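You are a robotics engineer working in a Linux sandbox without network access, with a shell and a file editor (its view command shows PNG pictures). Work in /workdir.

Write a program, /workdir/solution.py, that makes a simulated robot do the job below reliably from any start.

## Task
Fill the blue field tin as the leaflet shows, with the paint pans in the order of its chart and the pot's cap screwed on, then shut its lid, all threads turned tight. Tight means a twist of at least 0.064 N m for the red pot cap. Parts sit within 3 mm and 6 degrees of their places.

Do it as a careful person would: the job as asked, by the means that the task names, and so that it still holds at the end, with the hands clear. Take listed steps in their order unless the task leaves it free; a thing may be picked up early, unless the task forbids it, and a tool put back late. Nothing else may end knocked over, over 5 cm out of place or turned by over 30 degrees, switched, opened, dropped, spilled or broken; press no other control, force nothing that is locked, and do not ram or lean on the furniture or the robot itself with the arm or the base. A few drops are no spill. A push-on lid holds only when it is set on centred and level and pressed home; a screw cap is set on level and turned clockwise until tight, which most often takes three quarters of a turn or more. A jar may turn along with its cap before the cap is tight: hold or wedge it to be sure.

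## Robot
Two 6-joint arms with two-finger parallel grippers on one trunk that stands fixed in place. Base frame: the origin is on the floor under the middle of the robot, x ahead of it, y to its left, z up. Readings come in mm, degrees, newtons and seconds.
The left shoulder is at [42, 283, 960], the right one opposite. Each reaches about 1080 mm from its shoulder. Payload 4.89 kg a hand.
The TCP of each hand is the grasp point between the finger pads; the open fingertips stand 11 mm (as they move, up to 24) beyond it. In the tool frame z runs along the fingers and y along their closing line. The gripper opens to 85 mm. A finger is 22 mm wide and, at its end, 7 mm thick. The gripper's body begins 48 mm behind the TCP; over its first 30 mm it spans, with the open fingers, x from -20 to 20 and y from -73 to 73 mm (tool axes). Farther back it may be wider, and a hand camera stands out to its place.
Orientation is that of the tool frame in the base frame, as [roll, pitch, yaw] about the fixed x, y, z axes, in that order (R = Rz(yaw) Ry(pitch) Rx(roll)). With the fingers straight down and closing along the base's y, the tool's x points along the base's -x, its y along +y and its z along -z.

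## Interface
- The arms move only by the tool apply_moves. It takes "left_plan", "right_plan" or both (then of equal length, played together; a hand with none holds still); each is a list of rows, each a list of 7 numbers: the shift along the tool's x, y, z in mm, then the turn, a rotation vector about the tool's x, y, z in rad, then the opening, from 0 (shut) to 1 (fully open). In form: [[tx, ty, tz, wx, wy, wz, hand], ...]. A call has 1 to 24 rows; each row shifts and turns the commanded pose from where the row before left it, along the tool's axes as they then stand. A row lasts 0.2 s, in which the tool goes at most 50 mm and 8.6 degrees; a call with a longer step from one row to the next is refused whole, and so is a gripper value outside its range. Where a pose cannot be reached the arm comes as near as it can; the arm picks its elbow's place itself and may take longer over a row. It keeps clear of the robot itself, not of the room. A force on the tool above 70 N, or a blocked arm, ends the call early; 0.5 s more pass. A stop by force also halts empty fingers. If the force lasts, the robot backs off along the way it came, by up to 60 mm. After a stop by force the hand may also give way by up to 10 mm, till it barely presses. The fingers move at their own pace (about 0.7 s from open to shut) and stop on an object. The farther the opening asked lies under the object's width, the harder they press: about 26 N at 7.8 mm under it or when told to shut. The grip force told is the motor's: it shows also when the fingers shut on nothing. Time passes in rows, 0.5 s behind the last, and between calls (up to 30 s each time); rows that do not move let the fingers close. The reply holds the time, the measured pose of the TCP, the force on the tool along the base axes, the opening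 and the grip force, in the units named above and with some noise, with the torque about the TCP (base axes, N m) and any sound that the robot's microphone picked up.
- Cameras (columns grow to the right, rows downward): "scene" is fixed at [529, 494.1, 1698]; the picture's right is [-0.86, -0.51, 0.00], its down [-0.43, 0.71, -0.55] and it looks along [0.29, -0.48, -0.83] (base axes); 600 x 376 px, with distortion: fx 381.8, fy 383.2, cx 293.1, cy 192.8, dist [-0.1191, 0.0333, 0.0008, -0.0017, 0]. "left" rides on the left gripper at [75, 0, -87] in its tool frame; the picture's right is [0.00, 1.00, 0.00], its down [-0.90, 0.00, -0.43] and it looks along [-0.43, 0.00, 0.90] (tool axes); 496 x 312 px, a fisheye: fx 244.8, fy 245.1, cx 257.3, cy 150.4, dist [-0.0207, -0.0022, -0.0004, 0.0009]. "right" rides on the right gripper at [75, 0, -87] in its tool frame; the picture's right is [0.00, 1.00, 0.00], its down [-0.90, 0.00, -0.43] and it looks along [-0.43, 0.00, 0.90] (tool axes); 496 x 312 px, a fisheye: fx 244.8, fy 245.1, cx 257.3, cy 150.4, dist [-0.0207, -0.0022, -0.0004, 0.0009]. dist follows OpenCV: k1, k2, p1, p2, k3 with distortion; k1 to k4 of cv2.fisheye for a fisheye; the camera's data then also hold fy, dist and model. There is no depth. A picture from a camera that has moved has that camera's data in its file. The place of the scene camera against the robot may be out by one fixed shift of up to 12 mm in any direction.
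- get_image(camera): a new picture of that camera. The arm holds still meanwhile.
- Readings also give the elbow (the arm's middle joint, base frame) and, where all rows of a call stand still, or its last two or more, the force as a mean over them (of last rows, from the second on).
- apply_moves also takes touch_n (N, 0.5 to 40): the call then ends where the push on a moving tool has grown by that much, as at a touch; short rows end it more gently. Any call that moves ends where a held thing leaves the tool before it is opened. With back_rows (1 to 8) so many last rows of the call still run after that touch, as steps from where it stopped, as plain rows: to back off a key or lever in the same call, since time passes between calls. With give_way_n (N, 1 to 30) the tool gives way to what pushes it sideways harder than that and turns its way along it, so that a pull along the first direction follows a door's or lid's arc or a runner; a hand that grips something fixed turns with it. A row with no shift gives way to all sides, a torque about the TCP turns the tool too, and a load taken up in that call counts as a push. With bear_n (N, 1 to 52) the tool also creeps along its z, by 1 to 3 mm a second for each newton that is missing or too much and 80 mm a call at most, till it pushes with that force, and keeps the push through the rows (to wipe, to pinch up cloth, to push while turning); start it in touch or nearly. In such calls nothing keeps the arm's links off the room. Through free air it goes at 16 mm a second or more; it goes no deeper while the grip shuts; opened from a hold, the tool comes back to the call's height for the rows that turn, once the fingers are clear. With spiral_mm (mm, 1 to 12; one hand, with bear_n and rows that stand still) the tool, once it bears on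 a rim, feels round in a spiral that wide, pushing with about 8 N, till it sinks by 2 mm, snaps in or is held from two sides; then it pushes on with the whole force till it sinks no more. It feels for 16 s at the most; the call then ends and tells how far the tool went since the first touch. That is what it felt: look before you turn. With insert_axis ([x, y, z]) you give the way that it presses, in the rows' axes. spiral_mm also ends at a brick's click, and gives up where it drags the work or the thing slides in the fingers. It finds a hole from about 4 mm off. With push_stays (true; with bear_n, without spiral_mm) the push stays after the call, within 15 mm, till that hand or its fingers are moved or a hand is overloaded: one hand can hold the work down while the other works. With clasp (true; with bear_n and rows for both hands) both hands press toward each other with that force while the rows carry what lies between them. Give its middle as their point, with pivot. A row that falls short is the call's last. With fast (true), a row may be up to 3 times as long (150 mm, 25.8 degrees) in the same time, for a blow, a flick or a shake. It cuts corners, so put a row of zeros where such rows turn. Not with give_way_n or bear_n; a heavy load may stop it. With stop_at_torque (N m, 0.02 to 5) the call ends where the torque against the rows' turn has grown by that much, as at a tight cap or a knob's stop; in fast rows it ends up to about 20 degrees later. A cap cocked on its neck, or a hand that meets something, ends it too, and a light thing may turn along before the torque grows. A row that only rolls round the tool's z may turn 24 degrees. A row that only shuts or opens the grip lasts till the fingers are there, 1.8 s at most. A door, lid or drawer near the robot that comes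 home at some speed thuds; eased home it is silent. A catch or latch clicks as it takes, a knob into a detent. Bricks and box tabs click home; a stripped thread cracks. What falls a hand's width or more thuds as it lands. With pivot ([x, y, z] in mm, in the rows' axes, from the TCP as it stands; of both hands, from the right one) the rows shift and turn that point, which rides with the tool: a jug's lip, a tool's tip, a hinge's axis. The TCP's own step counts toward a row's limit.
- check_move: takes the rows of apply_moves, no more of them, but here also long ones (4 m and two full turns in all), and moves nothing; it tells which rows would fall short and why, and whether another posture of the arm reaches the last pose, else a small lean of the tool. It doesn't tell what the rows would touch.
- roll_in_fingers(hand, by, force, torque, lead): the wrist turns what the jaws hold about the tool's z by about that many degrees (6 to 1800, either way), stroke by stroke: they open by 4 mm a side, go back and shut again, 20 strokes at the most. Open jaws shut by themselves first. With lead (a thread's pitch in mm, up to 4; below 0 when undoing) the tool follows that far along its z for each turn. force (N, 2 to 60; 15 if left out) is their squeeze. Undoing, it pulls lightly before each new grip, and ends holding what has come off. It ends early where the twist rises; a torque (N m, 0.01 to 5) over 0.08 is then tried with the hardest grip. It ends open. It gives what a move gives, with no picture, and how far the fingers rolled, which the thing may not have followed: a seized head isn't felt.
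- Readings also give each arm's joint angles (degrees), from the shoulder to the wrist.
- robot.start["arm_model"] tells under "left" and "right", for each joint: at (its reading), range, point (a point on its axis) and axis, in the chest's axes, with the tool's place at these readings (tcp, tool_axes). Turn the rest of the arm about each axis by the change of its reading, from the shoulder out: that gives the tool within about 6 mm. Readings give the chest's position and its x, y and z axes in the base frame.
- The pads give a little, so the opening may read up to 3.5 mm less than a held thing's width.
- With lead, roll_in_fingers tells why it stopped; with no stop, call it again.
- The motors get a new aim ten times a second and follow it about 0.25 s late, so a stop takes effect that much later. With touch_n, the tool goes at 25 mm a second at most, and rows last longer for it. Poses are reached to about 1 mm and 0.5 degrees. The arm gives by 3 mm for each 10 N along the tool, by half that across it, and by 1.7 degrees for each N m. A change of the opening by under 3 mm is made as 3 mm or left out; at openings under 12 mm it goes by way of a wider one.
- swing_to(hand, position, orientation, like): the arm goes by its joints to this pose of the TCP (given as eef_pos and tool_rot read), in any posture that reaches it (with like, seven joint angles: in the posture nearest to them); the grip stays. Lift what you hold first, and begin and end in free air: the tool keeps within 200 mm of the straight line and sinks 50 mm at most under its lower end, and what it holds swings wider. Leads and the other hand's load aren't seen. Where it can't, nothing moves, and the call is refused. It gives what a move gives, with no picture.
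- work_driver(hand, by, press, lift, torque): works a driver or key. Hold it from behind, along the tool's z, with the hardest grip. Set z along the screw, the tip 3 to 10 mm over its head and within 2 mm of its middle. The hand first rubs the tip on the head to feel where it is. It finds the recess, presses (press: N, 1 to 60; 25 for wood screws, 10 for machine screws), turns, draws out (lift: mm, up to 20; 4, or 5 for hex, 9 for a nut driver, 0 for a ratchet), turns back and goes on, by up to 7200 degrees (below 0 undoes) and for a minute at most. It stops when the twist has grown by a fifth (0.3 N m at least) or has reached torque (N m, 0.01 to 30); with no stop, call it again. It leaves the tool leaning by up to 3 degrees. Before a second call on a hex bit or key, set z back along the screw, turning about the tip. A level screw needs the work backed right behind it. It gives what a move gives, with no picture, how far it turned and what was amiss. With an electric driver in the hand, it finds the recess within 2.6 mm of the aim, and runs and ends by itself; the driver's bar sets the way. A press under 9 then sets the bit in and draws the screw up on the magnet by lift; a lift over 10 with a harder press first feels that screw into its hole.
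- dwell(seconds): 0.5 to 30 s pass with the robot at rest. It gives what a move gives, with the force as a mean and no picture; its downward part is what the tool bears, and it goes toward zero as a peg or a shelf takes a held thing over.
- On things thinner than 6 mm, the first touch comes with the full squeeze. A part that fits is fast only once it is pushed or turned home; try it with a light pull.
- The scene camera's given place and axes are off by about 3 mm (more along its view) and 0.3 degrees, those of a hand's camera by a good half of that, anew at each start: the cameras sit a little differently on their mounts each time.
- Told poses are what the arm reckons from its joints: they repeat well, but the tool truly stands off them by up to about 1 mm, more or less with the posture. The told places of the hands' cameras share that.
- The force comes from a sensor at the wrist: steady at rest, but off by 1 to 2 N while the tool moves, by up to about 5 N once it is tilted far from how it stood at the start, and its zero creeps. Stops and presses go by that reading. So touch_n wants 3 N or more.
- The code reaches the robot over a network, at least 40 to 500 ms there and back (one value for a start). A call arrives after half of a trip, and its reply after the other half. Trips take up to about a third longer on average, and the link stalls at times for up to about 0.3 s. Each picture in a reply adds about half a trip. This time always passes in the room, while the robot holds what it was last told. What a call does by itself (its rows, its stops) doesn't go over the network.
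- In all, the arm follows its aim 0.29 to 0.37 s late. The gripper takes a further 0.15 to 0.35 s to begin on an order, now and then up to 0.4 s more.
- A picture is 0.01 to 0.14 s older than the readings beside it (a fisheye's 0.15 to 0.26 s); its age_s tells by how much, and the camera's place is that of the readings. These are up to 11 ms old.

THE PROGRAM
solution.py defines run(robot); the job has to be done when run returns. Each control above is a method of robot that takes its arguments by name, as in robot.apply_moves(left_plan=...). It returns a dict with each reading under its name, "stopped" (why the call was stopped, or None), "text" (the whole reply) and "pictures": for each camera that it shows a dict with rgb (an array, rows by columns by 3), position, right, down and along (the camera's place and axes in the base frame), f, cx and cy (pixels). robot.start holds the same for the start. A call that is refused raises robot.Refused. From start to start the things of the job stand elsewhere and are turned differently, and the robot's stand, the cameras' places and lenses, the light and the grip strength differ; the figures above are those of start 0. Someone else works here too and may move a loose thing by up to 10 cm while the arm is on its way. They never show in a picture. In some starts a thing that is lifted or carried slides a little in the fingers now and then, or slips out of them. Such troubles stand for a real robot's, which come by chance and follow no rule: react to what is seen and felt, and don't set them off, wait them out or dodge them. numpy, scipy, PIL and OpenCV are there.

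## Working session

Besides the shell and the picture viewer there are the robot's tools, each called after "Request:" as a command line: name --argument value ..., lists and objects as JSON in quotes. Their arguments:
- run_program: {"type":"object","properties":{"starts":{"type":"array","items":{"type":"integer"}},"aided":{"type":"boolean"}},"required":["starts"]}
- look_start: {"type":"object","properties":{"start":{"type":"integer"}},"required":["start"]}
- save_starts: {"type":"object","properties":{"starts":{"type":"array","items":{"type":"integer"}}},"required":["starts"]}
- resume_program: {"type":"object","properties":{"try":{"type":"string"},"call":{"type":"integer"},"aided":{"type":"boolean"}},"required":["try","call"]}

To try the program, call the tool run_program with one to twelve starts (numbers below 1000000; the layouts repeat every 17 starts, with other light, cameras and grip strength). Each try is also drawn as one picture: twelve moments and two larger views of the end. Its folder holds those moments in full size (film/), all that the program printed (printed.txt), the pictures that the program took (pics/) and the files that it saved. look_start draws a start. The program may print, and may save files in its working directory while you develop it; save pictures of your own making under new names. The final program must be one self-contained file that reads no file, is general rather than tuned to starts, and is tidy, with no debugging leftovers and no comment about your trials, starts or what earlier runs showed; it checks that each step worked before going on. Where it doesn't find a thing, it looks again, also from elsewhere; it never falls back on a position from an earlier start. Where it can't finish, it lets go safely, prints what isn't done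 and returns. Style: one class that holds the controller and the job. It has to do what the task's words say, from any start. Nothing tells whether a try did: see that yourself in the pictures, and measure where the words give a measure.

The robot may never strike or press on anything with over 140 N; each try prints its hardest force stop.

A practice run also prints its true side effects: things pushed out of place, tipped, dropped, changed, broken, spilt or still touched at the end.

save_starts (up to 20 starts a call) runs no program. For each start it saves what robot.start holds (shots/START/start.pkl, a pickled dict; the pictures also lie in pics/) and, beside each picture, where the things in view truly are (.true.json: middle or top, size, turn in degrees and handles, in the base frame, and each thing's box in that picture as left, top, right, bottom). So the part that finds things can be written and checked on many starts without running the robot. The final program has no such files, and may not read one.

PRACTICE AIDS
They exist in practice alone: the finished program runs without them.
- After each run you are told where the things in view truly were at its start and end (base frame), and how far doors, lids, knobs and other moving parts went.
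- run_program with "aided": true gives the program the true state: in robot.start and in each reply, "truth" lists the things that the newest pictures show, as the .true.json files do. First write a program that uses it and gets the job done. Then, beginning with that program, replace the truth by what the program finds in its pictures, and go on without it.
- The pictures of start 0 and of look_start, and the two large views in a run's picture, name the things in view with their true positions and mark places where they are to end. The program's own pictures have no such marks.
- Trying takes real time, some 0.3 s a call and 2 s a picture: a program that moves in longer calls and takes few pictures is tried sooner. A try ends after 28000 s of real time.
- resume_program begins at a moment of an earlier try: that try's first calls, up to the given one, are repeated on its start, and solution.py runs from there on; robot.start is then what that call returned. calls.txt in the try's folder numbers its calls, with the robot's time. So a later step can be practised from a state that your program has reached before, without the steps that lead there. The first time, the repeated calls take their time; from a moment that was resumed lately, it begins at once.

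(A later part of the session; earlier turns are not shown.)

```bash
cd /workdir && sed -n 1,430p src/job.py
```

```text
HANDS = {"left": 1, "right": -1}
CARRY = 34.0
FOUND = 0.5
STROKE = 80.0
SEATED = 1.3
SQUEEZE = 6.0
TIGHT = 0.11
SPARE = 8.0


class Setback(Exception):
    """A step did not go as it should; the text tells what was seen or felt."""


class Packer:
    def __init__(self, robot):
        self.robot = robot
        self.arms = {}
        for name, side in HANDS.items():
            shoulder = np.add(robot.start["chest position"], robot.start["arm_model"][name]["point"][0])
            self.arms[name] = SimpleNamespace(name=name, side=side, shoulder=shoulder, opening=85.0,
                                              error=np.eye(4), level=None, load=None, held=None)
        self.read(robot.start)
        for arm in self.arms.values():
            arm.aim = arm.tool
            arm.mount = inverse(arm.tool) @ camera_pose(robot.start["pictures"][arm.name])
        self.tin = self.mat = self.arm = self.record = None
        self.leaflet, self.fixtures, self.things, self.doubts, self.slots = [], [], [], [], make_slots()
        self.lid = LID_OPEN

    # ---- moving and looking ----

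    def read(self, reply):
        self.reply = reply
        for name, arm in self.arms.items():
            rotation = Rotation.from_euler("xyz", reply[name + "_tool_rot"], degrees=True).as_matrix()
            arm.tool, arm.width = pose(reply[name + "_eef_pos"], rotation), reply[name + "_grip_width"]
            arm.force, arm.torque = (np.array(reply[name + key]) for key in ("_contact_force", "_ft_torque"))

    def move(self, arm, *path, step=40.0, degrees=8.0, rest=0, **options):
        """Moves the hand through the poses, halting at each. Tells whether it got there without a stop."""
        poses = [arm.aim]
        for k, target in enumerate(path):
            poses += poses[-1:] * (k > 0) + between(poses[-1], target, step, degrees)
        return self.play(arm, poses[1:] + poses[-1:] * rest, **options)

    def play(self, arm, poses, **options):
        """Sends one row for each pose."""
        steps = [untwist(inverse(a) @ b) for a, b in zip([arm.aim] + poses, poses)]
        rows = [[*map(float, d[:3]), *map(float, np.radians(d[3:])), float(arm.opening) / 85] for d in steps]
        for k in range(0, len(rows), 24):
            self.read(self.robot.apply_moves(**{arm.name + "_plan": rows[k:k + 24]}, **options))
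            if self.reply["stopped"] or "out of reach" in self.reply["text"]:
                arm.aim = arm.tool
                return False
        arm.aim = arm.tool if "bear_n" in options else poses[-1]
        return True

    def go(self, arm, *path, **options):
        if not self.move(arm, *path, **options):
            raise Setback(f"the {arm.name} hand did not get through: {self.reply['stopped'] or 'out of reach'}")

    def feel(self, arm, target, step, touch_n):
        """Goes toward a pose. Gives the hand's place at a touch that a second try bears out, or None if it got there."""
        touch = None
        while not self.move(arm, target, step=step, touch_n=touch_n):
            self.note("felt", (arm.tool[:3, 3] - target[:3, 3]), arm.force)  #dev
            if touch is not None and (arm.tool[:3, 3] - touch) @ unit(target[:3, 3] - touch) < 1.5:
                return touch
            touch = arm.tool[:3, 3]

    def trim(self, arm):
        """Takes out what the hand is off from its aim."""
        target = arm.aim
        for _ in range(2):
            error = untwist(inverse(arm.tool) @ target)
            if np.linalg.norm(error[:3]) < 0.5 and np.linalg.norm(error[3:]) < 0.7:
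                break
            arm.aim = arm.tool
            self.go(arm, target, rest=1)

    def set_grip(self, arm, opening):
        arm.opening = min(85.0, opening)
        self.move(arm, rest=1)

    def look(self, arm):
        picture = self.robot.get_image(camera=arm.name)["pictures"][arm.name]
        view = make_view(picture, camera_pose(picture) @ inverse(arm.mount), arm.width, arm.error)
        view.mat = self.mat and mat_colour(view, self.mat, self.blocks(self.things))
        self.log(arm, picture)  #dev
        return view

    def look_from(self, arm, T, opening=85.0):
        """Takes a picture from the pose, or from a near one that is within reach and clear."""
        arm.opening = opening
        for _ in range(60):
            outward = unit((T[:3, 3] - arm.shoulder) * [1, 1, 0])
            if not self.reaches(arm, T):
                leaning = pose(T[:3, 3], turn(np.cross(outward, Z), 4) @ T[:3, :3])
                T = leaning if lean_of(T) < 22 else shifted(T, -8 * outward)
            elif self.tin is not None and gap(moved_boxes(T, gripper_boxes(opening)), self.obstacles(arm.load)) < 8:
                T = shifted(T, 8 * Z)
        self.travel(arm, T)
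        return self.look(arm)

    def reaches(self, arm, T, spare=0):
        """Whether the arm, with its elbow up, reaches a pose with something to spare (mm and degrees)."""
        z = T[:3, 2]
        wrist = T[:3, 3] - 242 * z - arm.shoulder
        heading = np.arctan2(wrist[1], wrist[0]) + arm.side * np.arcsin(min(1, 133.9 / np.hypot(*wrist[:2])))
        across = np.array([-np.sin(heading), np.cos(heading), 0])
        link = wrist - 99.7 * unit(np.cross(z, across))
        yaw = lean_and_yaw(T)[1]
        return (np.linalg.norm(np.cross(link, across)) < 812 - spare and abs(yaw) < 176 - spare
                and abs(yaw - np.degrees(heading)) < 168 - spare)

    def blocks(self, things):
        """The boxes of the tin and of some parts."""
        return np.vstack([moved_boxes(self.tin, tin_boxes(self.lid)), boxes_of(things)])

    def obstacles(self, *without):
        others = [t for t in self.things if not any(t is w for w in without)]
        return np.vstack([self.blocks(others), *self.fixtures])

    def ways(self, start, target):
        """Ways from one pose to another, the plain ones first: straight, over the top, round the front of the lid,
        and the same after drawing the hand back at either end."""
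        def in_front(T):
            return shifted(T, -max(0, apply(inverse(self.tin), T[:3, 3])[0] + 20) * self.tin[:3, 0])

        for out, back in sorted(itertools.product((0, 70, 150), repeat=2), key=sum):
            ends = backed_off(start, out), backed_off(target, back)
            for rise in (None, 0, 30, 70, 130):
                top = max(T[2, 3] for T in ends) + (rise or 0)
                a, b = (T if rise is None else pose([*T[:2, 3], top], T[:3, :3]) for T in ends)
                for detour in ([], [in_front(a)], [in_front(b)], [in_front(a), in_front(b)]):
                    path = [start, ends[0], a, *detour, b, ends[1], target]
                    yield [q for p, q in zip(path, path[1:]) if not np.allclose(p, q)] or [target]

    def travel(self, arm, target):
        """Goes to a pose by the first way that keeps the hand and its load clear of everything known."""
        if self.tin is None:
            return self.go(arm, target, rest=2)
        body, world = gripper_boxes(max(arm.opening, arm.width)), self.obstacles(arm.load)
        if arm.load:
            body = np.vstack([body, moved_boxes(arm.held, KINDS[arm.load.kind].box)])

        def clearance(T):
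            return gap(moved_boxes(T, body), world)

        start = arm.aim
        need, spare = min(6, clearance(start), clearance(target)) - 0.5, 0 if self.reaches(arm, start) else -9
        for path in self.ways(start, target):
            poses = (T for p, q in zip([start] + path, path) for T in between(p, q, 8, 5))
            if all(self.reaches(arm, T, spare) and clearance(T) > need for T in poses):
                return self.go(arm, *path, step=30 if arm.load else 40, rest=2)
        raise Setback(f"the {arm.name} hand has no free way")

    def use(self, arm):
        """Makes room for one arm and takes over the height of the mat as that arm has felt it."""
        if self.arm is not None and self.arm is not arm:
            self.travel(self.arm, self.waiting_pose(self.arm))
        self.arm = arm
        if arm.level is not None:
            self.mat.pose[2, 3] = arm.level
            self.set_tin(shifted(self.tin, (arm.level - self.tin[2, 3]) * Z))

    def waiting_pose(self, arm):
        return downward([470, self.mat.pose[1, 3] + 450 * arm.side, self.mat.pose[2, 3] + 250])

    def may_work(self, arm, point):
        """Whether the hand can work at a point without getting near the other, waiting hand."""
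        return arm.side * apply(inverse(self.mat.pose), point)[1] > -240

    def serves(self, arm, point):
        """Whether the hand can work at a point from straight above."""
        return self.may_work(arm, point) and all(self.reaches(arm, downward(point + z * Z), SPARE) for z in (15, 80))

    # ---- finding things ----

    def in_tin(self, T):
        return bool((np.abs(apply(inverse(self.tin), T[:3, 3])[:2]) < [62, 117]).all())

    def behind_lid(self, T):
        return over_edge(area_at(self.tin, 170, 0, 108, 150), T[:3, 3]) < 0

    def set_tin(self, tin):
        for thing in self.things:
            if self.in_tin(thing.pose):
                thing.pose = tin @ inverse(self.tin) @ thing.pose
        self.tin = tin

    def search_tin(self, arm):
        """Looks for the tin from high up, from several places if need be."""
        height = arm.level or 760
        for x, y in ((640, 60), (600, -40), (700, 150), (520, 60), (720, -60)):
            found = find_tin(self.look_from(arm, downward([x, y * arm.side, height + 320]), arm.opening), height)
            self.note("search tin", found.support)  #dev
            if found.support > FOUND:
                found.pose[2, 3] = arm.level or found.pose[2, 3]
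                return self.set_tin(found.pose)
        raise Setback("the tin is not to be seen")

    def track_tin(self, views, spread=3.0, height=0.01):
        """Measures the tin's pose anew, helped by the pans that sit in it; fails if it is not where it was."""
        seated = [placed(shifted(s.pose, -6.5 * Z), PAINT_EDGES[::2]) for s in self.slots if s.kind == "pan" and s.thing]
        found = fit(np.vstack([tin_edges(self.lid), *seated]), self.tin, views,
                    [spread, spread, height, 0.01, 0.01, spread / 2], (5, 3, 2, 1.5, 1, 1),
                    moved_boxes(pose(-2 * Z), boxes_of(self.things)))
        self.note("tin", found.support, untwist(inverse(self.tin) @ found.pose)[[0, 1, 5]])  #dev
        if found.support > FOUND:
            self.set_tin(found.pose)
        return found.support > FOUND

    def calibrate_arm(self, arm):
        """Measures how the hand's camera sits, and feels the height of the tin's floor. Fails if the tin moves."""
        views = []
        for y, z, yaw in ((20, 180, 0), (10, 75, 85), (10, 75, 0), (10, 75, -85)):
            views.append(self.look_from(arm, self.tin @ downward([-20, y * arm.side, z], yaw), 38))
            if not self.track_tin(views[-1:], 6, 5):
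                return False
        tin, _, support = calibrate(views, self.tin, False)
        spot = tin @ downward([-27, 0.8, FLOOR + fingertip(38)])
        self.go(arm, shifted(spot, 45 * Z), shifted(spot, 12 * Z), rest=1)
        touch = self.feel(arm, shifted(spot, -10 * Z), 1.5, 4)
        self.go(arm, shifted(spot, 45 * Z))
        if touch is None:
            return False
        tin[2, 3] = touch[2] - fingertip(arm.width) - FLOOR
        self.tin, arm.error, support = calibrate(views, tin, True)
        self.note("calibrated", untwist(self.tin), untwist(arm.error), support)  #dev
        views.append(self.look_from(arm, self.tin @ downward([-30, -30 * arm.side, 140])))
        if not (support > FOUND and self.track_tin(views[-1:])):
            return False
        arm.level, arm.chart = self.tin[2, 3], (self.tin.copy(), [views[0], views[-1]])
        return True

    def survey_views(self, arm, frame, again=0):
        places = ([(-30, 200, 175, 0), (-30, 370, 175, 0), (30, 285, 175, 0)],
                  [(0, 190, 140, -50), (60, 260, 140, 60), (0, 440, 160, 0), (-50, 300, 140, 0)],
                  [(-50, 60, 190, 0), (50, 200, 170, -70), (40, 420, 170, 40), (-60, 480, 200, 0)])[again % 3]
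        return [self.look_from(arm, frame @ downward([x, y * arm.side, z], yaw * arm.side)) for x, y, z, yaw in places]

    def side_of(self, arm):
        return area_at(self.mat.pose, 35, 250 * arm.side, 195, 250)

    def take_stock(self, area, views):
        """Replaces what is known of the loose parts in an area by what the views show."""
        views, blocks = [v for v in views if v.mat is not None], self.blocks([])
        seen = []
        for view in views:
            for spot in spots(view, self.mat, area, np.vstack([blocks, *self.leaflet])):
                if spot.width > 8 and 15 < spot.length < 190 and not self.in_tin(pose(spot.point)) and all(
                        np.linalg.norm(spot.point - s.point) > 6 for s in seen):
                    seen.append(spot)
        found = [recognise("brush", brush_guesses(s, self.mat), views, blocks) for s in seen
                 if s.length > 80 and s.width < 35]
        found += [recognise(kind, guesses(kind, s, self.mat), views, blocks) for s in seen if s.length < 62
                  for kind in KINDS if kind != "brush"]
        self.things = [t for t in self.things if self.in_tin(t.pose) or over_edge(area, t.pose[:3, 3]) > 0]
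        for thing in sorted(found, key=lambda f: -f.evidence):
            if thing.support > FOUND and thing.evidence > 8:
                self.add(thing, views)

    def add(self, thing, views):
        """Takes up a newly seen part, unless something known is in its place or close looks there have failed."""
        if gap(boxes_of([thing]), np.vstack([self.blocks(self.things), *self.leaflet])) < -6:
            return
        if thing.kind != "pan" and any(t.kind == thing.kind for t in self.things):
            return
        if sum(np.linalg.norm(thing.pose[:3, 3] - point) < 10 for point in self.doubts) > 1:
            return
        self.refit(thing, views)
        self.things.append(thing)
        self.note("found", thing.kind, apply(inverse(self.tin), thing.pose[:3, 3]), tilt_of(thing.pose), thing.support)  #dev

    def look_inside(self, arm, side):
        """A record of the tin's contents: two views from above one of its ends."""
        views = [self.look_from(arm, self.tin @ downward([x, 20 * side, 85], -yaw * side))
                 for x, yaw in ((-35, 75), (15, 105))]
        if not self.track_tin(views):
            raise Setback("the tin is not where it was")
        return SimpleNamespace(arm=arm, side=side, tin=self.tin.copy(), views=views)

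    def search_inside(self, lost):
        """Looks for a part that has fallen into the tin, where the tin differs from its last record."""
        arm = self.record.arm
        self.stand_lid(LID_OPEN)
        self.use(arm)
        now = self.look_inside(arm, self.record.side)
        spot = new_spot(self.record, now)
        self.note("new spot", spot and (apply(inverse(self.tin), spot.point), spot.length, spot.width))  #dev
        if spot is not None:
            views = now.views + [self.look_from(arm, downward(spot.point + 75 * Z, yaw)) for yaw in (75 * now.side, 0)]
            found = recognise(lost.kind, fallen_guesses(lost.kind, spot), views, self.blocks(self.things), 3)
            self.note("inside", found.support, found.evidence, untwist(inverse(self.tin) @ found.pose), tilt_of(found.pose))  #dev
            found.paint = lost.paint
            if found.support > FOUND:
                self.add(found, views)

    def refit(self, thing, views):
        """Measures the pose of a lying part anew, helped by what it must be lying on."""
        edges, blocks = KINDS[thing.kind].edges, self.blocks([t for t in self.things if t is not thing])
        reaches = (5, 3, 2, 1.5, 1, 1)
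        best = fit(edges, thing.pose, views, [3, 3, 1.5, 4, 4, 6], reaches, blocks)
        thing.flat = thing.kind == "brush"
        if not thing.flat and not self.in_tin(thing.pose):
            best.evidence -= 8 + 0.2 * abs(best.evidence)
            for T, flat in [*rests(thing.kind, best.pose, self.mat), *rests(thing.kind, thing.pose, self.mat)]:
                found = fit(edges, T, views, [3, 3, 0.1, 0.1, 0.1, 6] if flat else [3, 3, 0.3, 2, 2, 6], reaches, blocks)
                found.evidence += 5 * flat
                if found.evidence > best.evidence:
                    best, thing.flat = found, flat
        thing.pose, thing.support = best.pose, best.support
        paint = paint_of(thing.pose, views, blocks)
        thing.paint = thing.paint if paint is None else paint

    def arms_near(self, T):
        """Both arms, first the one on whose side of the mat the pose lies."""
        return sorted(self.arms.values(), key=lambda arm: -arm.side * apply(inverse(self.mat.pose), T[:3, 3])[1])

    def prepare(self):
        """Finds the tin, the mat, the leaflet and the parts, and reads the chart in the lid."""
        left, right = self.arms.values()
        for arm in (right, left):
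            self.go(arm, downward([460, 420 * arm.side, 1040]))
        self.search_tin(left)
        frame, surveys = self.tin @ pose(40 * X), {}
        for arm in (left, right):
            self.arm = arm
            for attempt in itertools.count():
                if self.calibrate_arm(arm):
                    break
                if attempt == 3:
                    raise Setback("the tin could not be measured")
                self.search_tin(arm)
            surveys[arm.name] = self.survey_views(arm, frame)
            if arm is left:
                self.travel(arm, frame @ downward([-90, 340, 175]))
        views, blocks = sum(surveys.values(), []), self.blocks([])
        self.mat = area_at(frame, 0, 0, 90, 330)
        for view in views:
            view.mat = mat_colour(view, self.mat, blocks)
        self.mat = find_mat(views, frame, blocks)
        self.mat.pose[2, 3] = right.level
        self.leaflet = leaflet_boxes(views, self.mat, blocks)
        self.fixtures = [box(-400, 600, -900, 900, -50, -MAT_THICKNESS, self.mat.pose),
                         box(*np.c_[-self.mat.half, self.mat.half].ravel(), -MAT_THICKNESS, 0, self.mat.pose),
                         *self.leaflet]
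        for arm in (left, right):
            self.mat.pose[2, 3] = arm.level
            self.take_stock(self.side_of(arm), surveys[arm.name])
        self.read_chart()
        self.use(right)
        self.record = self.look_inside(right, -1)
        for thing in self.things:
            if thing.kind == "brush":
                self.fixtures += [box(x - 4, x + 4, -12, 12, -12, 3, thing.pose) for x in (-50, 50)]

    def read_chart(self):
        for slot, (x, y, z) in zip(self.slots, SWATCHES):
            colours = []
            for tin, views in (arm.chart for arm in self.arms.values()):
                for view in views:
                    view.mat = mat_colour(view, self.mat, moved_boxes(tin, tin_boxes(LID_OPEN)))
                colours.append(face_colour(tin @ lid_pose(LID_OPEN) @ pose([x, y, 0]), z, -1, views))
            colours = [c for c in colours if c is not None]
            if not colours:
                raise Setback("the chart in the lid could not be read")
            slot.swatch = np.mean(colours, axis=0)

    def part_for(self, slot):
        """The loose part that belongs in a slot; pans are shared out by their likeness to the chart."""
        loose = [t for t in self.things if t.kind == slot.kind and not any(s.thing is t for s in self.slots)]
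        if slot.kind != "pan" or not loose:
            return loose[0] if loose else None
        empty = [s for s in self.slots if s.kind == "pan" and s.thing is None]
        gaps = np.array([[min(5, colour_gap(t.paint, s.swatch)) for t in loose] for s in empty])
        for i, j in zip(*linear_sum_assignment(gaps ** 2 - [4 * t.support for t in loose])):
            if empty[i] is slot and gaps[i, j] < 4:
                self.note("colour gap", gaps[i, j], np.sort(gaps[i])[:2])  #dev
                return loose[j]

    # ---- planning ----

    def awkwardness(self, arm, T, widths, world, wanted, exits, spare):
        """A cost for working the fingers between two widths at a pose and leaving it by the given shifts. It is
        infinite if that cannot be done with `spare` mm of reach and a tenth as much room."""
        if lean_of(T) > 68 - spare or not all(self.reaches(arm, shifted(T, d), spare) for d in (0, *exits)):
            return np.inf
        body = np.vstack([gripper_boxes(widths[0])[:8:4], gripper_boxes(widths[1])])
        clearance = min(gap(moved_boxes(shifted(T, d), body), world) for d in (0, *exits))
        if clearance < 0.15 * spare - 0.7:
            return np.inf
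        return 3 * max(0, wanted - clearance) + 0.1 * lean_of(T) + 0.005 * abs(lean_and_yaw(T)[1])

    def best_goal(self, arm, grip, width, goals, world, spare):
        """The best of the poses, each with a cost, in which a part held by that grip could be set down."""
        best = (np.inf, None)
        for cost, goal in goals:
            T = goal @ grip
            if cost + 0.15 * lean_of(T) < best[0]:
                cost += 0.05 * lean_of(T) + self.awkwardness(arm, T, (width - 2, width + 5), world, 2,
                                                             [15 * Z, 32 * Z], spare)
                best = min(best, (cost, goal), key=lambda b: b[0])
        return best

    def plan(self, arm, thing, goals, crosswise, under=None):
        """The best way to take a part so that it can be set down in one of the goals; None if there is none."""
        kind, world = KINDS[thing.kind], self.obstacles(thing)
        world_at_goal = self.obstacles(thing, under)
        options = [(cost + 0.1 * lean_of(thing.pose @ S @ grip), n, S, grip, width)
                   for n, (cost, grip, width) in enumerate(grasps(thing.kind, crosswise)) for S in kind.alike
                   if lean_of(thing.pose @ S @ grip) <= 60]
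        best, places = SimpleNamespace(cost=np.inf), {}
        for cost, n, S, grip, width in sorted(options, key=lambda o: o[0]):
            if cost >= best.cost:
                break
            if n not in places:
                places[n] = self.best_goal(arm, grip, width, goals, world_at_goal, SPARE)
            T = thing.pose @ S @ grip
            cost += places[n][0] - 0.1 * lean_of(T)
            for margin, extra in ((14, 0), (8, 2), (4, 5)):
                if cost + extra < best.cost:
                    total = cost + extra + self.awkwardness(arm, T, (width - 2, width + margin), world, 3,
                                                            [-20 * T[:3, 2], -45 * T[:3, 2], 20 * Z, 40 * Z], SPARE)
                    if total < best.cost:
                        best = SimpleNamespace(cost=total, turned=S, grip=grip, width=width, opening=width + margin,
```

```bash
cd /workdir && sed -n 431,839p src/job.py
```

```text
                                               goal=places[n][1])
        return best if best.cost < np.inf else None

    def goals(self, slot):
        place = self.tin @ slot.pose
        if slot.kind == "cap":
            place[:2, 3] = apply(self.under(slot).pose, 12 * Z)[:2]
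        return [(0, place @ S) for S in KINDS[slot.kind].alike]

    def under(self, slot):
        """The pot, for the slot of the cap."""
        return next(s.thing for s in self.slots if s.kind == "pot") if slot.kind == "cap" else None

    def free_spot(self, arm, thing, slot):
        """A place on the mat with room to set a part down, from which an arm can take it on to its slot."""
        world = np.vstack([self.blocks([t for t in self.things if t is not thing]), *self.fixtures[2:]])
        takers = [a for a in self.arms.values() if self.serves(a, apply(self.tin, slot.pose[:3, 3]))]
        points = grid(self.mat.pose, np.arange(-80, 61, 10.0), arm.side * np.arange(100, 331, 10.0), 0).reshape(-1, 3)
        return max(points, key=lambda p: (self.serves(arm, p), any(self.serves(a, p) for a in takers),
                                          min(70, gap(box(-1, 1, -1, 1, 0, 99, pose(p))[None], world))
                                          - 0.02 * np.linalg.norm(p - thing.pose[:3, 3])))

    def staging_goals(self, arm, thing, slot, attitudes):
        """Poses in which to set a part aside; from a slant it drops onto its nearest face by itself."""
        spot, goals = self.free_spot(arm, thing, slot), []
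        for slant, axis, yaw, attitude in itertools.product((0, 15, 30), (X, -X, Y, -Y), range(0, 360, 30), attitudes):
            if slant or axis is X:
                R = turn(Z, yaw) @ turn(axis, slant) @ attitude
                goals.append((0.15 * slant, pose(spot + half_height(thing.kind, R) * Z, R)))
        return goals

    # ---- handling ----

    def plan_for(self, arm, thing, slot, attitudes):
        """A plan to take a part to its slot (with no attitudes given) or to set it aside in one of the attitudes."""
        if attitudes:
            return self.plan(arm, thing, self.staging_goals(arm, thing, slot, attitudes), True)
        if self.lid > LID_OPEN - 10:
            return self.plan(arm, thing, self.goals(slot), False, self.under(slot))

    def choose_plan(self, arms, thing, slot):
        """A plan for one of the arms to take a part to its slot or, where one grip cannot do that, to a place from
        which it can be done."""
        for attitudes, arm in itertools.product(([], [np.eye(3)], [ON_SIDE, ON_SIDE.T]), arms):
            plan = self.may_work(arm, thing.pose[:3, 3]) and self.plan_for(arm, thing, slot, attitudes)
            if plan:
                plan.arm, plan.direct = arm, not attitudes
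                self.note("PLAN", slot.name, arm.name, plan.direct, plan.cost, "flat" * thing.flat, np.r_[lean_and_yaw(thing.pose @ plan.turned @ plan.grip)], np.r_[lean_and_yaw(plan.goal @ plan.grip)], plan.opening, inverse(plan.grip)[:3, 3])  #dev
                return plan
        raise Setback(f"the {slot.name} cannot be taken where it lies")

    def approach(self, thing, slot):
        """Brings a hand over a part, looking again from near by. Gives the plan for taking it."""
        views, arms = [], self.arms_near(thing.pose)

        def measure():
            before = thing.pose
            self.refit(thing, views)
            change = np.linalg.norm(untwist(inverse(before) @ thing.pose).reshape(2, 3), axis=1)
            self.note("close look", thing.support, "flat" * thing.flat, tilt_of(thing.pose), untwist(inverse(before) @ thing.pose))  #dev
            if thing.support < FOUND - 0.05 or change[0] > 10:
                self.doubts.append(before[:3, 3])
                raise Setback(f"the {slot.name} is not where it was")
            if self.part_for(slot) is not thing:
                raise Setback(f"from near by the {slot.name} has another colour")
            return (change < [3, 5]).all()

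        if not thing.flat:
            self.use(arms[0])
            views += [self.look_from(self.arm, downward(thing.pose[:3, 3] + 85 * Z, yaw), 50) for yaw in (70, -70)]
            measure()
        for _ in range(3):
            plan = self.choose_plan(arms, thing, slot)
            self.use(plan.arm)
            plan.arm.opening = plan.opening
            self.travel(plan.arm, backed_off(thing.pose @ plan.turned @ plan.grip, 45))
            views.append(self.look(plan.arm))
            if measure():
                return plan
        raise Setback(f"the {slot.name} cannot be measured")

    def pick(self, arm, thing, plan):
        target = thing.pose @ plan.turned @ plan.grip
        self.go(arm, backed_off(target, 18))
        if self.feel(arm, target, 4, 6) is not None:
            raise Setback(f"the fingers meet something on their way to the {thing.kind}")
        self.trim(arm)
        self.set_grip(arm, plan.width - SQUEEZE)
        self.note("gripped", arm.width, self.reply[arm.name + "_grasp_force"], untwist(inverse(target) @ arm.tool))  #dev
        if not (self.holds(arm) and plan.width - SQUEEZE < arm.width < plan.width + 3):
            self.set_grip(arm, plan.opening)
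            raise Setback(f"the fingers did not shut well on the {thing.kind}")
        off = (inverse(arm.tool) @ target)[:3, 3]
        arm.load, arm.held = thing, shifted(inverse(plan.grip), off * [1, 0, 1])
        rise = self.tin[2, 3] + CARRY + half_height(thing.kind, thing.pose[:3, :3]) - thing.pose[2, 3]
        self.go(arm, shifted(arm.aim, max(rise, 15) * Z), step=15, rest=2)
        self.track_load(arm, self.look(arm))

    def holds(self, arm):
        return self.reply[arm.name + "_grasp_force"] > 1 and arm.width > arm.opening + 0.3

    def track_load(self, arm, view):
        """Measures how the held part sits between the fingers."""
        thing, frame = arm.load, view.tool
        down = -frame[2, :3] * [1, 0, 1]
        best = None
        for slid, swung in ((0, 0), (4, 0), (8, 0), (0, 15), (0, -15), (4, 15), (4, -15)):
            start = frame @ pose(arm.held[:3, 3] + slid * down, turn(Y, swung) @ arm.held[:3, :3])
            found = fit(KINDS[thing.kind].edges, start, [view], [2, 0.4, 0.5, 0.5, 3, 1], (5, 3, 2, 1.5, 1, 1),
                        axes=frame[:3, :3])
            if best is None or found.support > best.support + 0.12:
                best = found
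        self.note("held", best.support, untwist(inverse(frame) @ best.pose @ inverse(pose(rotation=arm.held[:3, :3]))) - [*arm.held[:3, 3], 0, 0, 0])  #dev
        if best.support < FOUND - 0.15:
            raise Setback("the part is not between the fingers as it should be")
        thing.pose, arm.held = best.pose, inverse(frame) @ best.pose

    def lower(self, arm, target, beyond=3.0):
        """Lowers the load over the target till it touches."""
        self.go(arm, pose([*target[:2, 3], arm.aim[2, 3]], target[:3, :3]))
        if self.feel(arm, shifted(target, 7 * Z), 5, 5) is None:
            self.trim(arm)
            self.move(arm, shifted(target, -beyond * Z), step=1.5, touch_n=4)

    def press_in(self, arm, target):
        """Presses the load into its place. Where it stays on a rim, the side push of the rim's bevel or else the
        torque tells which way it has to go. Gives how far above the target it ends."""
        aim, press = target, KINDS[arm.load.kind].press
        for attempt in range(3):
            if attempt:
                self.go(arm, shifted(arm.aim, 5 * Z), step=3)
            self.lower(arm, aim)
            touch = arm.tool[:3, 3] - target[:3, 3]  #dev
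            force, torque = arm.force, arm.torque
            self.move(arm, rest=9, bear_n=press)
            if not self.holds(arm):
                raise Setback(f"the {arm.load.kind} has slipped out of the fingers")
            force, torque, height = arm.force - force, arm.torque - torque, arm.tool[2, 3] - target[2, 3]
            self.note("pressed", touch, arm.tool[:3, 3] - target[:3, 3], force, 100 * torque, lean_and_yaw(target)[1])  #dev
            if height < SEATED:
                break
            side_push = force * [1, 1, 0]
            way = 0.8 * unit(side_push) if np.linalg.norm(side_push) > 0.2 * press else 1.6 * unit(np.cross(torque, Z))
            aim = pose([*arm.tool[:2, 3], target[2, 3]] + way, target[:3, :3])
        return height

    def release(self, arm, rise=35.0):
        arm.load.pose = arm.tool @ arm.held
        self.set_grip(arm, arm.opening + SQUEEZE + 5)
        arm.load = None
        self.go(arm, shifted(arm.aim, rise * Z), step=10, rest=2)

    def seat_for(self, arm, slot):
        """The pose of the hand that puts its load into the slot."""
        grip, goals = inverse(arm.held), []
        for _, goal in self.goals(slot):
            yaw = lean_and_yaw(goal @ grip)[1]
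            wanted = lean_and_yaw(arm.aim)[1] if self.in_tin(arm.aim) else 0 if slot.kind == "cap" else yaw
            goals.append((0.2 * abs(yaw - wanted), goal))
        _, goal = self.best_goal(arm, grip, arm.width, goals, self.obstacles(arm.load, self.under(slot)), 0)
        if goal is None:
            raise Setback(f"the {slot.name} does not go in as it is held")
        return goal @ grip

    def hover(self, arm, slot):
        """Brings the load over its slot, and measures both in one picture."""
        rise = max(CARRY - slot.pose[2, 3] + KINDS[slot.kind].size[2] / 2, 18)
        for _ in range(3):
            self.travel(arm, shifted(self.seat_for(arm, slot), rise * Z))
            view = self.look(arm)
            self.track_load(arm, view)
            if self.track_tin([view]):
                return
            self.search_tin(arm)
        raise Setback("the tin cannot be measured")

    def insert(self, arm, thing, slot):
        for attempt in range(2):
            if attempt:
                self.go(arm, shifted(arm.aim, 20 * Z), step=10)
            self.hover(arm, slot)
            height = self.press_in(arm, self.seat_for(arm, slot))
            if height < SEATED or slot.kind == "cap" and height < 3:
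                break
        if height > 6:
            raise Setback(f"the {slot.name} does not go down into its place")
        if slot.kind == "cap":
            self.screw(arm)
        self.release(arm)
        side = np.sign(slot.pose[1, 3] if abs(slot.pose[1, 3]) > 20 else -lean_and_yaw(arm.aim)[1])
        record = self.look_inside(arm, side or 1)
        self.check(thing, slot, record.views, KINDS[slot.kind].leeway)
        if slot.thing is not None:
            self.record = record

    def turn_cap(self, arm, degrees, rest=0, **options):
        """Turns the held cap clockwise about its axis while bearing on it. Tells whether nothing stopped that."""
        axis = pose(apply(arm.tool, arm.held[:3, 3]))
        angles = np.linspace(0, degrees, int(np.ceil(abs(degrees) / 7)) + 1)[1:]
        path = [axis @ pose(rotation=turn(Z, -a)) @ inverse(axis) @ arm.aim for a in angles]
        return self.play(arm, path + path[-1:] * rest, bear_n=8, **options)

    def screw(self, arm):
        """Screws the held cap on, stroke by stroke. Once it gets stiff, small steps go on till the twist is tight."""
        width, free = KINDS["cap"].size[0], arm.torque[2]
        for _ in range(10):
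            if not self.turn_cap(arm, lean_and_yaw(arm.aim)[1] + STROKE, stop_at_torque=0.06):
                self.note("stiff", arm.tool[:3, 3] - self.tin[:3, 3], lean_and_yaw(arm.tool)[1], 100 * arm.torque)  #dev
                twists = []
                for _ in range(15):
                    self.turn_cap(arm, 2, rest=4)
                    twists.append(arm.torque[2] - free)
                    self.note("step", lean_and_yaw(arm.tool)[1], arm.force, 100 * arm.torque, 100 * free)  #dev
                    if len(twists) > 1 and min(twists[-2:]) > TIGHT:
                        return
            self.note("stroke", arm.tool[:3, 3] - self.tin[:3, 3], lean_and_yaw(arm.tool)[1], arm.force, 100 * arm.torque)  #dev
            self.set_grip(arm, width + 10)
            self.go(arm, downward([*arm.tool[:2, 3], self.tin[2, 3] + 24.5 + fingertip(width)], STROKE))
            self.trim(arm)
            free = arm.torque[2]
            self.set_grip(arm, width - SQUEEZE)
            arm.held[:2, 3] = 0
        raise Setback("the cap does not get tight")

    def check(self, thing, slot, views, leeway):
        """Measures a part that was put into a slot, and marks the slot as filled only if it sits well."""
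        kind = KINDS[thing.kind]
        goal = min((T for _, T in self.goals(slot)), key=lambda T: np.linalg.norm(untwist(inverse(T) @ thing.pose)))
        goal = shifted(goal, -THREAD * Z * (slot.kind == "cap"))
        blocks = self.blocks([t for t in self.things if t is not thing and t is not self.under(slot)])
        found = None
        for start in [goal] + [goal @ pose(2 * Z, turn(axis, 12)) for axis in (X, -X, Y, -Y)]:
            other = fit(kind.seated, start, views, [2, 2, 2, 6, 6, 4], (4, 3, 2, 1.5, 1, 1), blocks)
            if found is None or other.support > found.support + 0.1:
                found = other
        off = untwist(inverse(goal) @ found.pose) * [1, 1, 1, slot.kind != "brush", 1, kind.turns > 0]
        self.note("check", slot.name, found.support, off)  #dev
        sits = found.support > FOUND and (np.linalg.norm(off.reshape(2, 3), axis=1) < leeway).all()
        slot.thing = thing if sits else None
        thing.pose, thing.flat = (goal, True) if sits else (found.pose, False)
        if found.support < FOUND:
            raise Setback(f"the {slot.name} is not to be seen in its place")

    def set_aside(self, arm, goal):
        target = goal @ inverse(arm.held)
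        self.travel(arm, shifted(target, CARRY * Z))
        self.lower(arm, target, 8)
        self.release(arm)

    def bring(self, thing, slot):
        self.stand_lid(LID_UP if self.behind_lid(thing.pose) else LID_OPEN)
        plan = self.approach(thing, slot)
        self.pick(plan.arm, thing, plan)
        if plan.direct:
            self.insert(plan.arm, thing, slot)
        else:
            self.set_aside(plan.arm, plan.goal)
            self.take_stock(self.side_of(plan.arm), self.survey_views(plan.arm, self.mat.pose))

    def let_go(self, arm, slot):
        """After a setback: draws the hand back, and puts down on the mat whatever it still holds."""
        thing = arm.load
        if thing is not None:
            thing.pose = arm.tool @ arm.held
            if not self.holds(arm):
                arm.load = None
        self.move(arm, backed_off(arm.tool, 20), shifted(backed_off(arm.tool, 20), 20 * Z), step=10, touch_n=10)
        if arm.load is not None:
            R = (downward([0, 0, 0]) @ arm.held)[:3, :3]
            self.set_aside(arm, pose(self.free_spot(arm, thing, slot) + half_height(thing.kind, R) * Z, R))

    def find_tin_again(self, arm):
        self.use(arm)
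        if not self.track_tin([self.look_from(arm, self.tin @ downward([-30, 20 * arm.side, 170]))]):
            self.search_tin(arm)

    def search_side(self, arm, lost, again):
        """Looks anew at this arm's side of the table, and with more care round the place where a part was lost."""
        self.find_tin_again(arm)
        views = self.survey_views(arm, self.mat.pose, again)
        if lost is not None and not self.in_tin(lost.pose) and self.arms_near(lost.pose)[0] is arm:
            above = np.r_[lost.pose[:2, 3], self.tin[2, 3] + 150]
            views += [self.look_from(arm, downward(above, yaw)) for yaw in (80, -80)]
        self.take_stock(self.side_of(arm), views)

    def search_behind(self):
        """Stands the lid up and looks at what it has hidden."""
        self.stand_lid(LID_UP)
        views = [self.look_from(self.arm, self.tin @ downward([150, y, 140], yaw))
                 for y, yaw in ((40, 90), (-40, 90), (-40, -90), (40, -90))]
        self.take_stock(area_at(self.tin, 170, 0, 108, 170), views)

    def find_again(self, slot, lost, again):
        """Looks for a slot's part, first where it was last known to be and then everywhere else."""
        near, far = self.arms_near(lost.pose if lost else self.arm.tool)
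        self.things = [t for t in self.things if t is not lost]
        searches = {1: lambda: self.search_side(near, lost, again), 3: lambda: self.search_side(far, lost, again),
                    0 if lost and self.behind_lid(lost.pose) else 4: self.search_behind}
        if lost is not None:
            searches[0 if self.in_tin(lost.pose) else 2] = lambda: self.search_inside(lost)
        for rank in sorted(searches):
            searches[rank]()
            if self.part_for(slot) is not None:
                return
        self.doubts.clear()

    def fill(self, slot):
        """Puts the slot's part in, with a fresh look after each setback."""
        last, upset, searches = None, False, 0
        self.doubts.clear()
        for _ in range(16):
            try:
                if upset:
                    self.let_go(self.arm, slot)
                if upset or self.part_for(slot) is None:
                    self.find_again(slot, last, searches)
                upset = False
                if self.part_for(slot) is None:
                    searches += 1
                    if searches > 3:
                        break
                else:
                    last = self.part_for(slot)
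                    self.bring(last, slot)
            except Setback as setback:
                print(f"Trying again: {setback}.")
                self.note("SETBACK", setback)  #dev
                upset = True
            if slot.thing is not None:
                return
        self.let_go(self.arm, slot)
        raise Setback(f"the {slot.name} could not be {'put in' if last else 'found'}")

    def inspect(self):
        """Checks once more all that is in the tin."""
        side = self.record.side
        views = self.record.views + self.look_inside(self.arm, -side).views
        for slot in self.slots:
            if slot.thing is not None:
                self.check(slot.thing, slot, views, (3, 6))

    def lead_lid(self, holds, *onward):
        """Takes the lid's edge loosely between the jaws and leads it through some holds, each an angle and which
        finger lies against the lid. The hand then goes on by some shifts in the tin's frame and draws back."""
        arm = min(self.arms.values(), key=lambda a: np.linalg.norm(a.shoulder - self.tin[:3, 3]))
        self.find_tin_again(arm)
        path = [self.tin @ lid_hold(*hold, arm.side) for hold in [(self.lid, 0.5), *holds]]
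        path = [backed_off(path[0], 55), *path, *(shifted(path[-1], self.tin[:3, :3] @ d) for d in onward)]
        arm.opening = LID_JAWS
        self.travel(arm, path[0])
        self.play(arm, [T for a, b in zip(path, path[1:]) for T in between(a, b, 5, 4)], touch_n=12)
        self.go(arm, backed_off(arm.aim, 55), step=10)

    def stand_lid(self, degrees):
        """Stands the lid at an angle at which it stays by itself, and measures that angle by the chart."""
        for _ in range(3):
            if abs(self.lid - degrees) < 4:
                return
            drawn = degrees < self.lid
            angles = np.linspace(self.lid, degrees if drawn else degrees + 1, 7)
            self.lead_lid([*((angle, drawn) for angle in angles), (degrees, 0.5)])
            view = self.look_from(self.arm, self.tin @ downward([-50, 0, 130]))
            found = max((fit(chart_edges(), self.tin @ lid_pose(angle), [view], [1, 1, 1, 0.01, 4, 0.01],
                             axes=self.tin[:3, :3]) for angle in range(66, 123, 4)), key=lambda f: f.evidence)
            angle = untwist(inverse(self.tin) @ found.pose)[4]
            self.note("lid stands", found.support, angle)  #dev
            if found.support < FOUND - 0.1:
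                raise Setback("the lid does not stand open")
            self.lid = LID_OPEN if angle > LID_OPEN - 1 else angle
            self.track_tin([view])
        if abs(self.lid - degrees) > 10:
            raise Setback("the lid does not stay where it is put")

    def shut_lid(self):
        """Eases the lid down, and feels whether it is home."""
        for _ in range(3):
            drawn = [(angle, 1) for angle in np.linspace(self.lid, 65, 9)]
            self.lead_lid(drawn + [(angle, 0) for angle in (55, 47, 39, 31, 22, 17, 12, 8, 4, 1.5)], -25 * X)
            arm = self.arm
            spot = self.tin @ downward([-45, 0, LID_TOP + fingertip(0)], 90 * arm.side)
            arm.opening = 0
            self.go(arm, shifted(arm.aim, 40 * Z), shifted(spot, 110 * Z), rest=2)
            if self.feel(arm, shifted(spot, -5 * Z), 5, 4) is not None:
                self.move(arm, rest=8, bear_n=6)
            height = arm.tool[2, 3] - spot[2, 3]
            self.note("lid", height)  #dev
            self.go(arm, shifted(spot, 110 * Z))
            if abs(height) < 2:
                self.lid = 0
                return
        raise Setback("the lid does not shut")

    def park(self):
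        for arm in sorted(self.arms.values(), key=lambda a: a is not self.arm):
            if self.mat is not None:
                self.travel(arm, self.waiting_pose(arm))

    def run(self):
        self.prepare()
        for slot in self.slots[:-1]:
            self.fill(slot)
            self.save(slot.name)  #dev
        self.inspect()
        for slot in self.slots:
            if slot.thing is None:
                self.fill(slot)
        self.save("all")  #dev
        self.shut_lid()
        self.park()
```

```bash
cd /workdir && cat src/dev.py; cat my/off.py; cat my/ed.py; cat my/n.sh; cat my/x4.py; ls my runs
```

```text
import pickle, time, os, traceback
np.set_printoptions(precision=1, suppress=True, linewidth=200)
T0 = time.time(); LOG = []; OUT = []; CALLS = [0]
def _note(self, *a):
    OUT.append('%4d %5.0f ' % (CALLS[0], self.reply.get('clock', 0)) + 'p%-3d ' % (len(LOG) - 1) + ' '.join('%.2f' % x if isinstance(x, float) else str(x).replace('array', '').replace('np.float64', '') for x in a))
def _log(self, arm, picture):
    LOG.append(dict(pic=picture, h=arm.name, w=arm.width, error=arm.error, mount=arm.mount, call=CALLS[0], truth=self.robot.truth, tin=self.tin, held=arm.held if arm.load else None,
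                    things=[(t.kind, t.pose, t is arm.load) for t in self.things], mat=self.mat, lid=self.lid))
def _save(self, name):
    os.makedirs('state', exist_ok=True)
    for a in self.arms.values(): a.chart = None
    pickle.dump({k: v for k, v in vars(self).items() if k != 'robot'}, open('state/%d.pkl' % CALLS[0], 'wb')); self.note('SAVED', name)
Packer.note, Packer.log, Packer.save = _note, _log, _save
class Spy:
    def __init__(s, r): s.r = r; s.start = r.start; s.Refused = r.Refused; s.truth = None
    def __getattr__(s, n):
        f = getattr(s.r, n)
        def g(**k):
            r = f(**k); CALLS[0] += 1; s.truth = r.get('truth')
            if r.get('stopped') and 'as much as was asked' not in r['stopped'] or 'sound' in r['text'].lower() or 'heard' in r['text'].lower(): OUT.append('%4d      REPLY %s' % (CALLS[0], ' | '.join(l for l in r['text'].split('\n') if not l.startswith(('left_', 'right_', 'chest', 'clock')))[:400]))
            return r
        return g
def run(robot):
    spy = Spy(robot)
    try:
        if RESUME:
            job = Packer.__new__(Packer); vars(job).update(pickle.load(open(RESUME[0], 'rb'))); job.robot = spy; CALLS[0] = RESUME[1]
            RESUME[2](job)
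        else:
            job = Packer(spy); job.run()
    except Exception:
        OUT.append(traceback.format_exc()); print(traceback.format_exc()[-600:])
    finally:
        pickle.dump(LOG, open('log.pkl', 'wb')); open('notes.txt', 'w').write('\n'.join(OUT) + '\n')
        print('real %.0f s, %d calls, %d pictures' % (time.time() - T0, CALLS[0], len(LOG)))
RESUME = None
import sys,pickle,time,glob; sys.path.insert(0,'.')
from solution import *
def load(path):
    j=Packer.__new__(Packer); vars(j).update(pickle.load(open(path,'rb'))); j.lid=getattr(j,'lid',118.0); j.doubts=[]
    slope=j.mat.pose@pose([j.mat.half[0]+16,0,-8],turn(Y,-52)); j.leaflet=[box(-5,320,480,20,-60,5,slope)]; j.fixtures[2]=j.leaflet[0]
    def go(arm,*path,**k):
        arm.aim=arm.tool=path[-1]; arm.width=arm.opening; j.paths.append(len(path))
    j.paths=[]; j.go=go; j.look=lambda arm:None; j.note=lambda *a:None
    return j
def thing(j,kind,x,y,yaw,tilt=0,z=None):
    R=turn(Y,tilt)@turn(Z,yaw); lv=0 if x<150 else -8
    return SimpleNamespace(kind=kind,pose=j.tin@pose([x,y,lv+half_height(kind,R)],R),flat=tilt==0,paint=None,support=1)
def attempt(j,t,slot):
    j.things.append(t); t0=time.time()
    try:
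        p=j.choose_plan(j.arms_near(t.pose),t,slot); T=t.pose@p.turned@p.grip
        out='%s direct %s cost %.1f lean %s yaw %.0f w %.0f goal lean %.0f'%(p.arm.name,p.direct,p.cost,lean_and_yaw(T)[0].round(),lean_and_yaw(T)[1],p.width,lean_of(p.goal@p.grip))
        a=p.arm; a.aim=a.tool=j.waiting_pose(a); a.opening=p.opening; j.paths=[]
        j.travel(a,backed_off(T,45)); a.aim=shifted(T,35*Z); a.load=t; a.held=inverse(p.grip); a.width=a.opening=p.width
        try: j.travel(a,shifted(p.goal@p.grip,34*Z))
        finally: a.load=None
        out+=' paths %s'%j.paths
    except Setback as e: out=locals().get('out','')+' FAIL '+str(e)
    j.things=[x for x in j.things if x is not t]; return out+' (%.0fs)'%(time.time()-t0)
if __name__=='__main__':
    j=load('runs/021_start37/state/252.pkl')
    for lid in (78,70):
        j.lid=lid
        print(lid,attempt(j,thing(j,'pan',165,-37,110,33),j.slots[5]))
    j.lid=78
    for a in j.arms.values():
        a.aim=a.tool=j.waiting_pose(a)
        for y,yaw in ((40,90),(-40,90),(-40,-90),(40,-90)):
            j.look_from(a,j.tin@downward([150,y,140],yaw)); print(a.name,apply(inverse(j.tin),a.aim[:3,3]).round(),lean_of(a.aim).round(),apply(inverse(j.tin),(a.aim@a.mount)[:3,3]).round())
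    j=load('runs/021_start42/state/190.pkl'); j.lid=78; j.things=[t for t in j.things if not j.behind_lid(t.pose)]
    print(attempt(j,thing(j,'pan',160,-134,63,23),j.slots[5])); print(attempt(j,thing(j,'cap',160,-78,0,24),j.slots[5]))
    j.lid=118; print(attempt(j,thing(j,'pan',191,-215,92,0),j.slots[5]))
import re
def replace_def(path, name, new, method=False):
    s=open(path).read(); ind='    ' if method else ''
    m=re.search(r'^%sdef %s\(.*?(?=^\n*(?:%s)(?:def |class |# ----|[A-Z_]+(?:, [A-Z_]+)* = )|\Z)'%(ind,name,ind+'|' if method else ''),s,re.S|re.M) if False else None
    i=s.index('\n%sdef %s('%(ind,name))+1
    lines=s[i:].split('\n'); n=1
    while n<len(lines) and (lines[n]=='' or lines[n].startswith(ind+' ')): n+=1
    while lines[n-1]=='': n-=1
    j=i+len('\n'.join(lines[:n]))
    open(path,'w').write(s[:i]+new.strip('\n')+s[j:])
def core(name,new): replace_def('src/core.py',name,new)
def job(name,new): replace_def('src/job.py',name,new,True)
def sub(path,a,b,n=1):
    path='src/%s.py'%path; s=open(path).read(); assert s.count(a)>=1,a; assert n==0 or s.count(a)==n,(s.count(a),a); open(path,'w').write(s.replace(a,b))
grep -v "found\|colour gap\|SAVED" runs/$1*/notes.txt | sed 's/stopped in row//; s/the commanded pose.*//' | cut -c1-${2:-170}
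def _exp(j):
    j.leaflet=j.fixtures[2:3]
    for a in j.arms.values(): a.force=a.torque=np.zeros(3)
    rng=np.random.default_rng(SEED); slot=j.slots[8]; real=j.insert; n=[0]; T1=time.time()
    def drop(arm,thing,slot):
        n[0]+=1
        if n[0]>DROPS or time.time()-T1>2400: return real(arm,thing,slot)
        p=np.array([rng.uniform(-40,40),rng.uniform(-95,95),0]); yaw=rng.uniform(-90,90); d=turn(Z,rng.choice([90,-90])+rng.uniform(-30,30))@X
        T=j.tin@downward(p+(CARRY+6.5+23.3)*Z,yaw)
        j.travel(arm,shifted(T,-45*d)); A=arm.aim
        poses=[shifted(A,20*d),shifted(A,40*d),shifted(A,60*d),shifted(A,80*d)]
        steps=[untwist(inverse(a)@b) for a,b in zip([arm.aim]+poses,poses)]
        j.read(j.robot.apply_moves(**{arm.name+'_plan':[[*map(float,s[:3]),0,0,0,44/85] for s in steps]})); arm.aim=poses[-1]; arm.opening=44
        j.move(arm,rest=4); j.look(arm)
        tr=[t for t in j.robot.truth or [] if 'beige' in t['name']]
        j.note('DROPPED at',p,[(apply(inverse(j.tin),t['centre']),t['yaw'],t['tilt']) for t in tr])
        raise Setback('dropped')
    j.insert=drop
    for k in range(DROPS+1):
        try: j.fill(slot)
        except Setback as e: j.note('GAVE UP',e); 
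        if slot.thing or time.time()-T1>2800: break
SEED,DROPS=1,8
RESUME=('/workdir/runs/016_start31/state/273.pkl',273,_exp)
my:
a.png
a1.py
a2.py
a3.py
a4.py
a5.py
b.png
cal.pkl
cal1.py
cal2.py
core_016.py
core_021.py
d1.py
d2.py
d3.py
d4.py
e1.py
e2.py
e3.py
e4.py
e5.py
e6.py
e7.py
e8.py
ed.py
explore1.py
explore2.py
explore3.py
explore4.py
explore5.py
explore6.py
explore7.py
job_016.py
job_021.py
leaf.py
lib.py
m0.png
m1.png
m1.py
m2.py
mont.py
mv.py
mv2.py
n.sh
off.py
rows17.pkl
rows24.pkl
s0.png
s1.py
s2.py
s3.py
s4.py
s5.py
s6.py
s7.py
s8.py
t.py
tinmean.npy
top0.png
tr.py
v.py
x1.py
x2.py
x3.py
x4.py

runs:
002_start2
003_start0
004_start14
005_start14
006_start14
007_start0
007_start16
007_start7
008_start14
009_start14
010_start14
011_start14
012_start14
013_start17
013_start20
013_start21
013_start23
013_start24
013_start25
013_start27
013_start32
013_start33
014_start17
014_start31
015_start17
016_start17
016_start21
016_start22
016_start31
017_start31
018_start31
019_start17
020_start31
021_start35
021_start36
021_start37
021_start39
021_start42
021_start44
```

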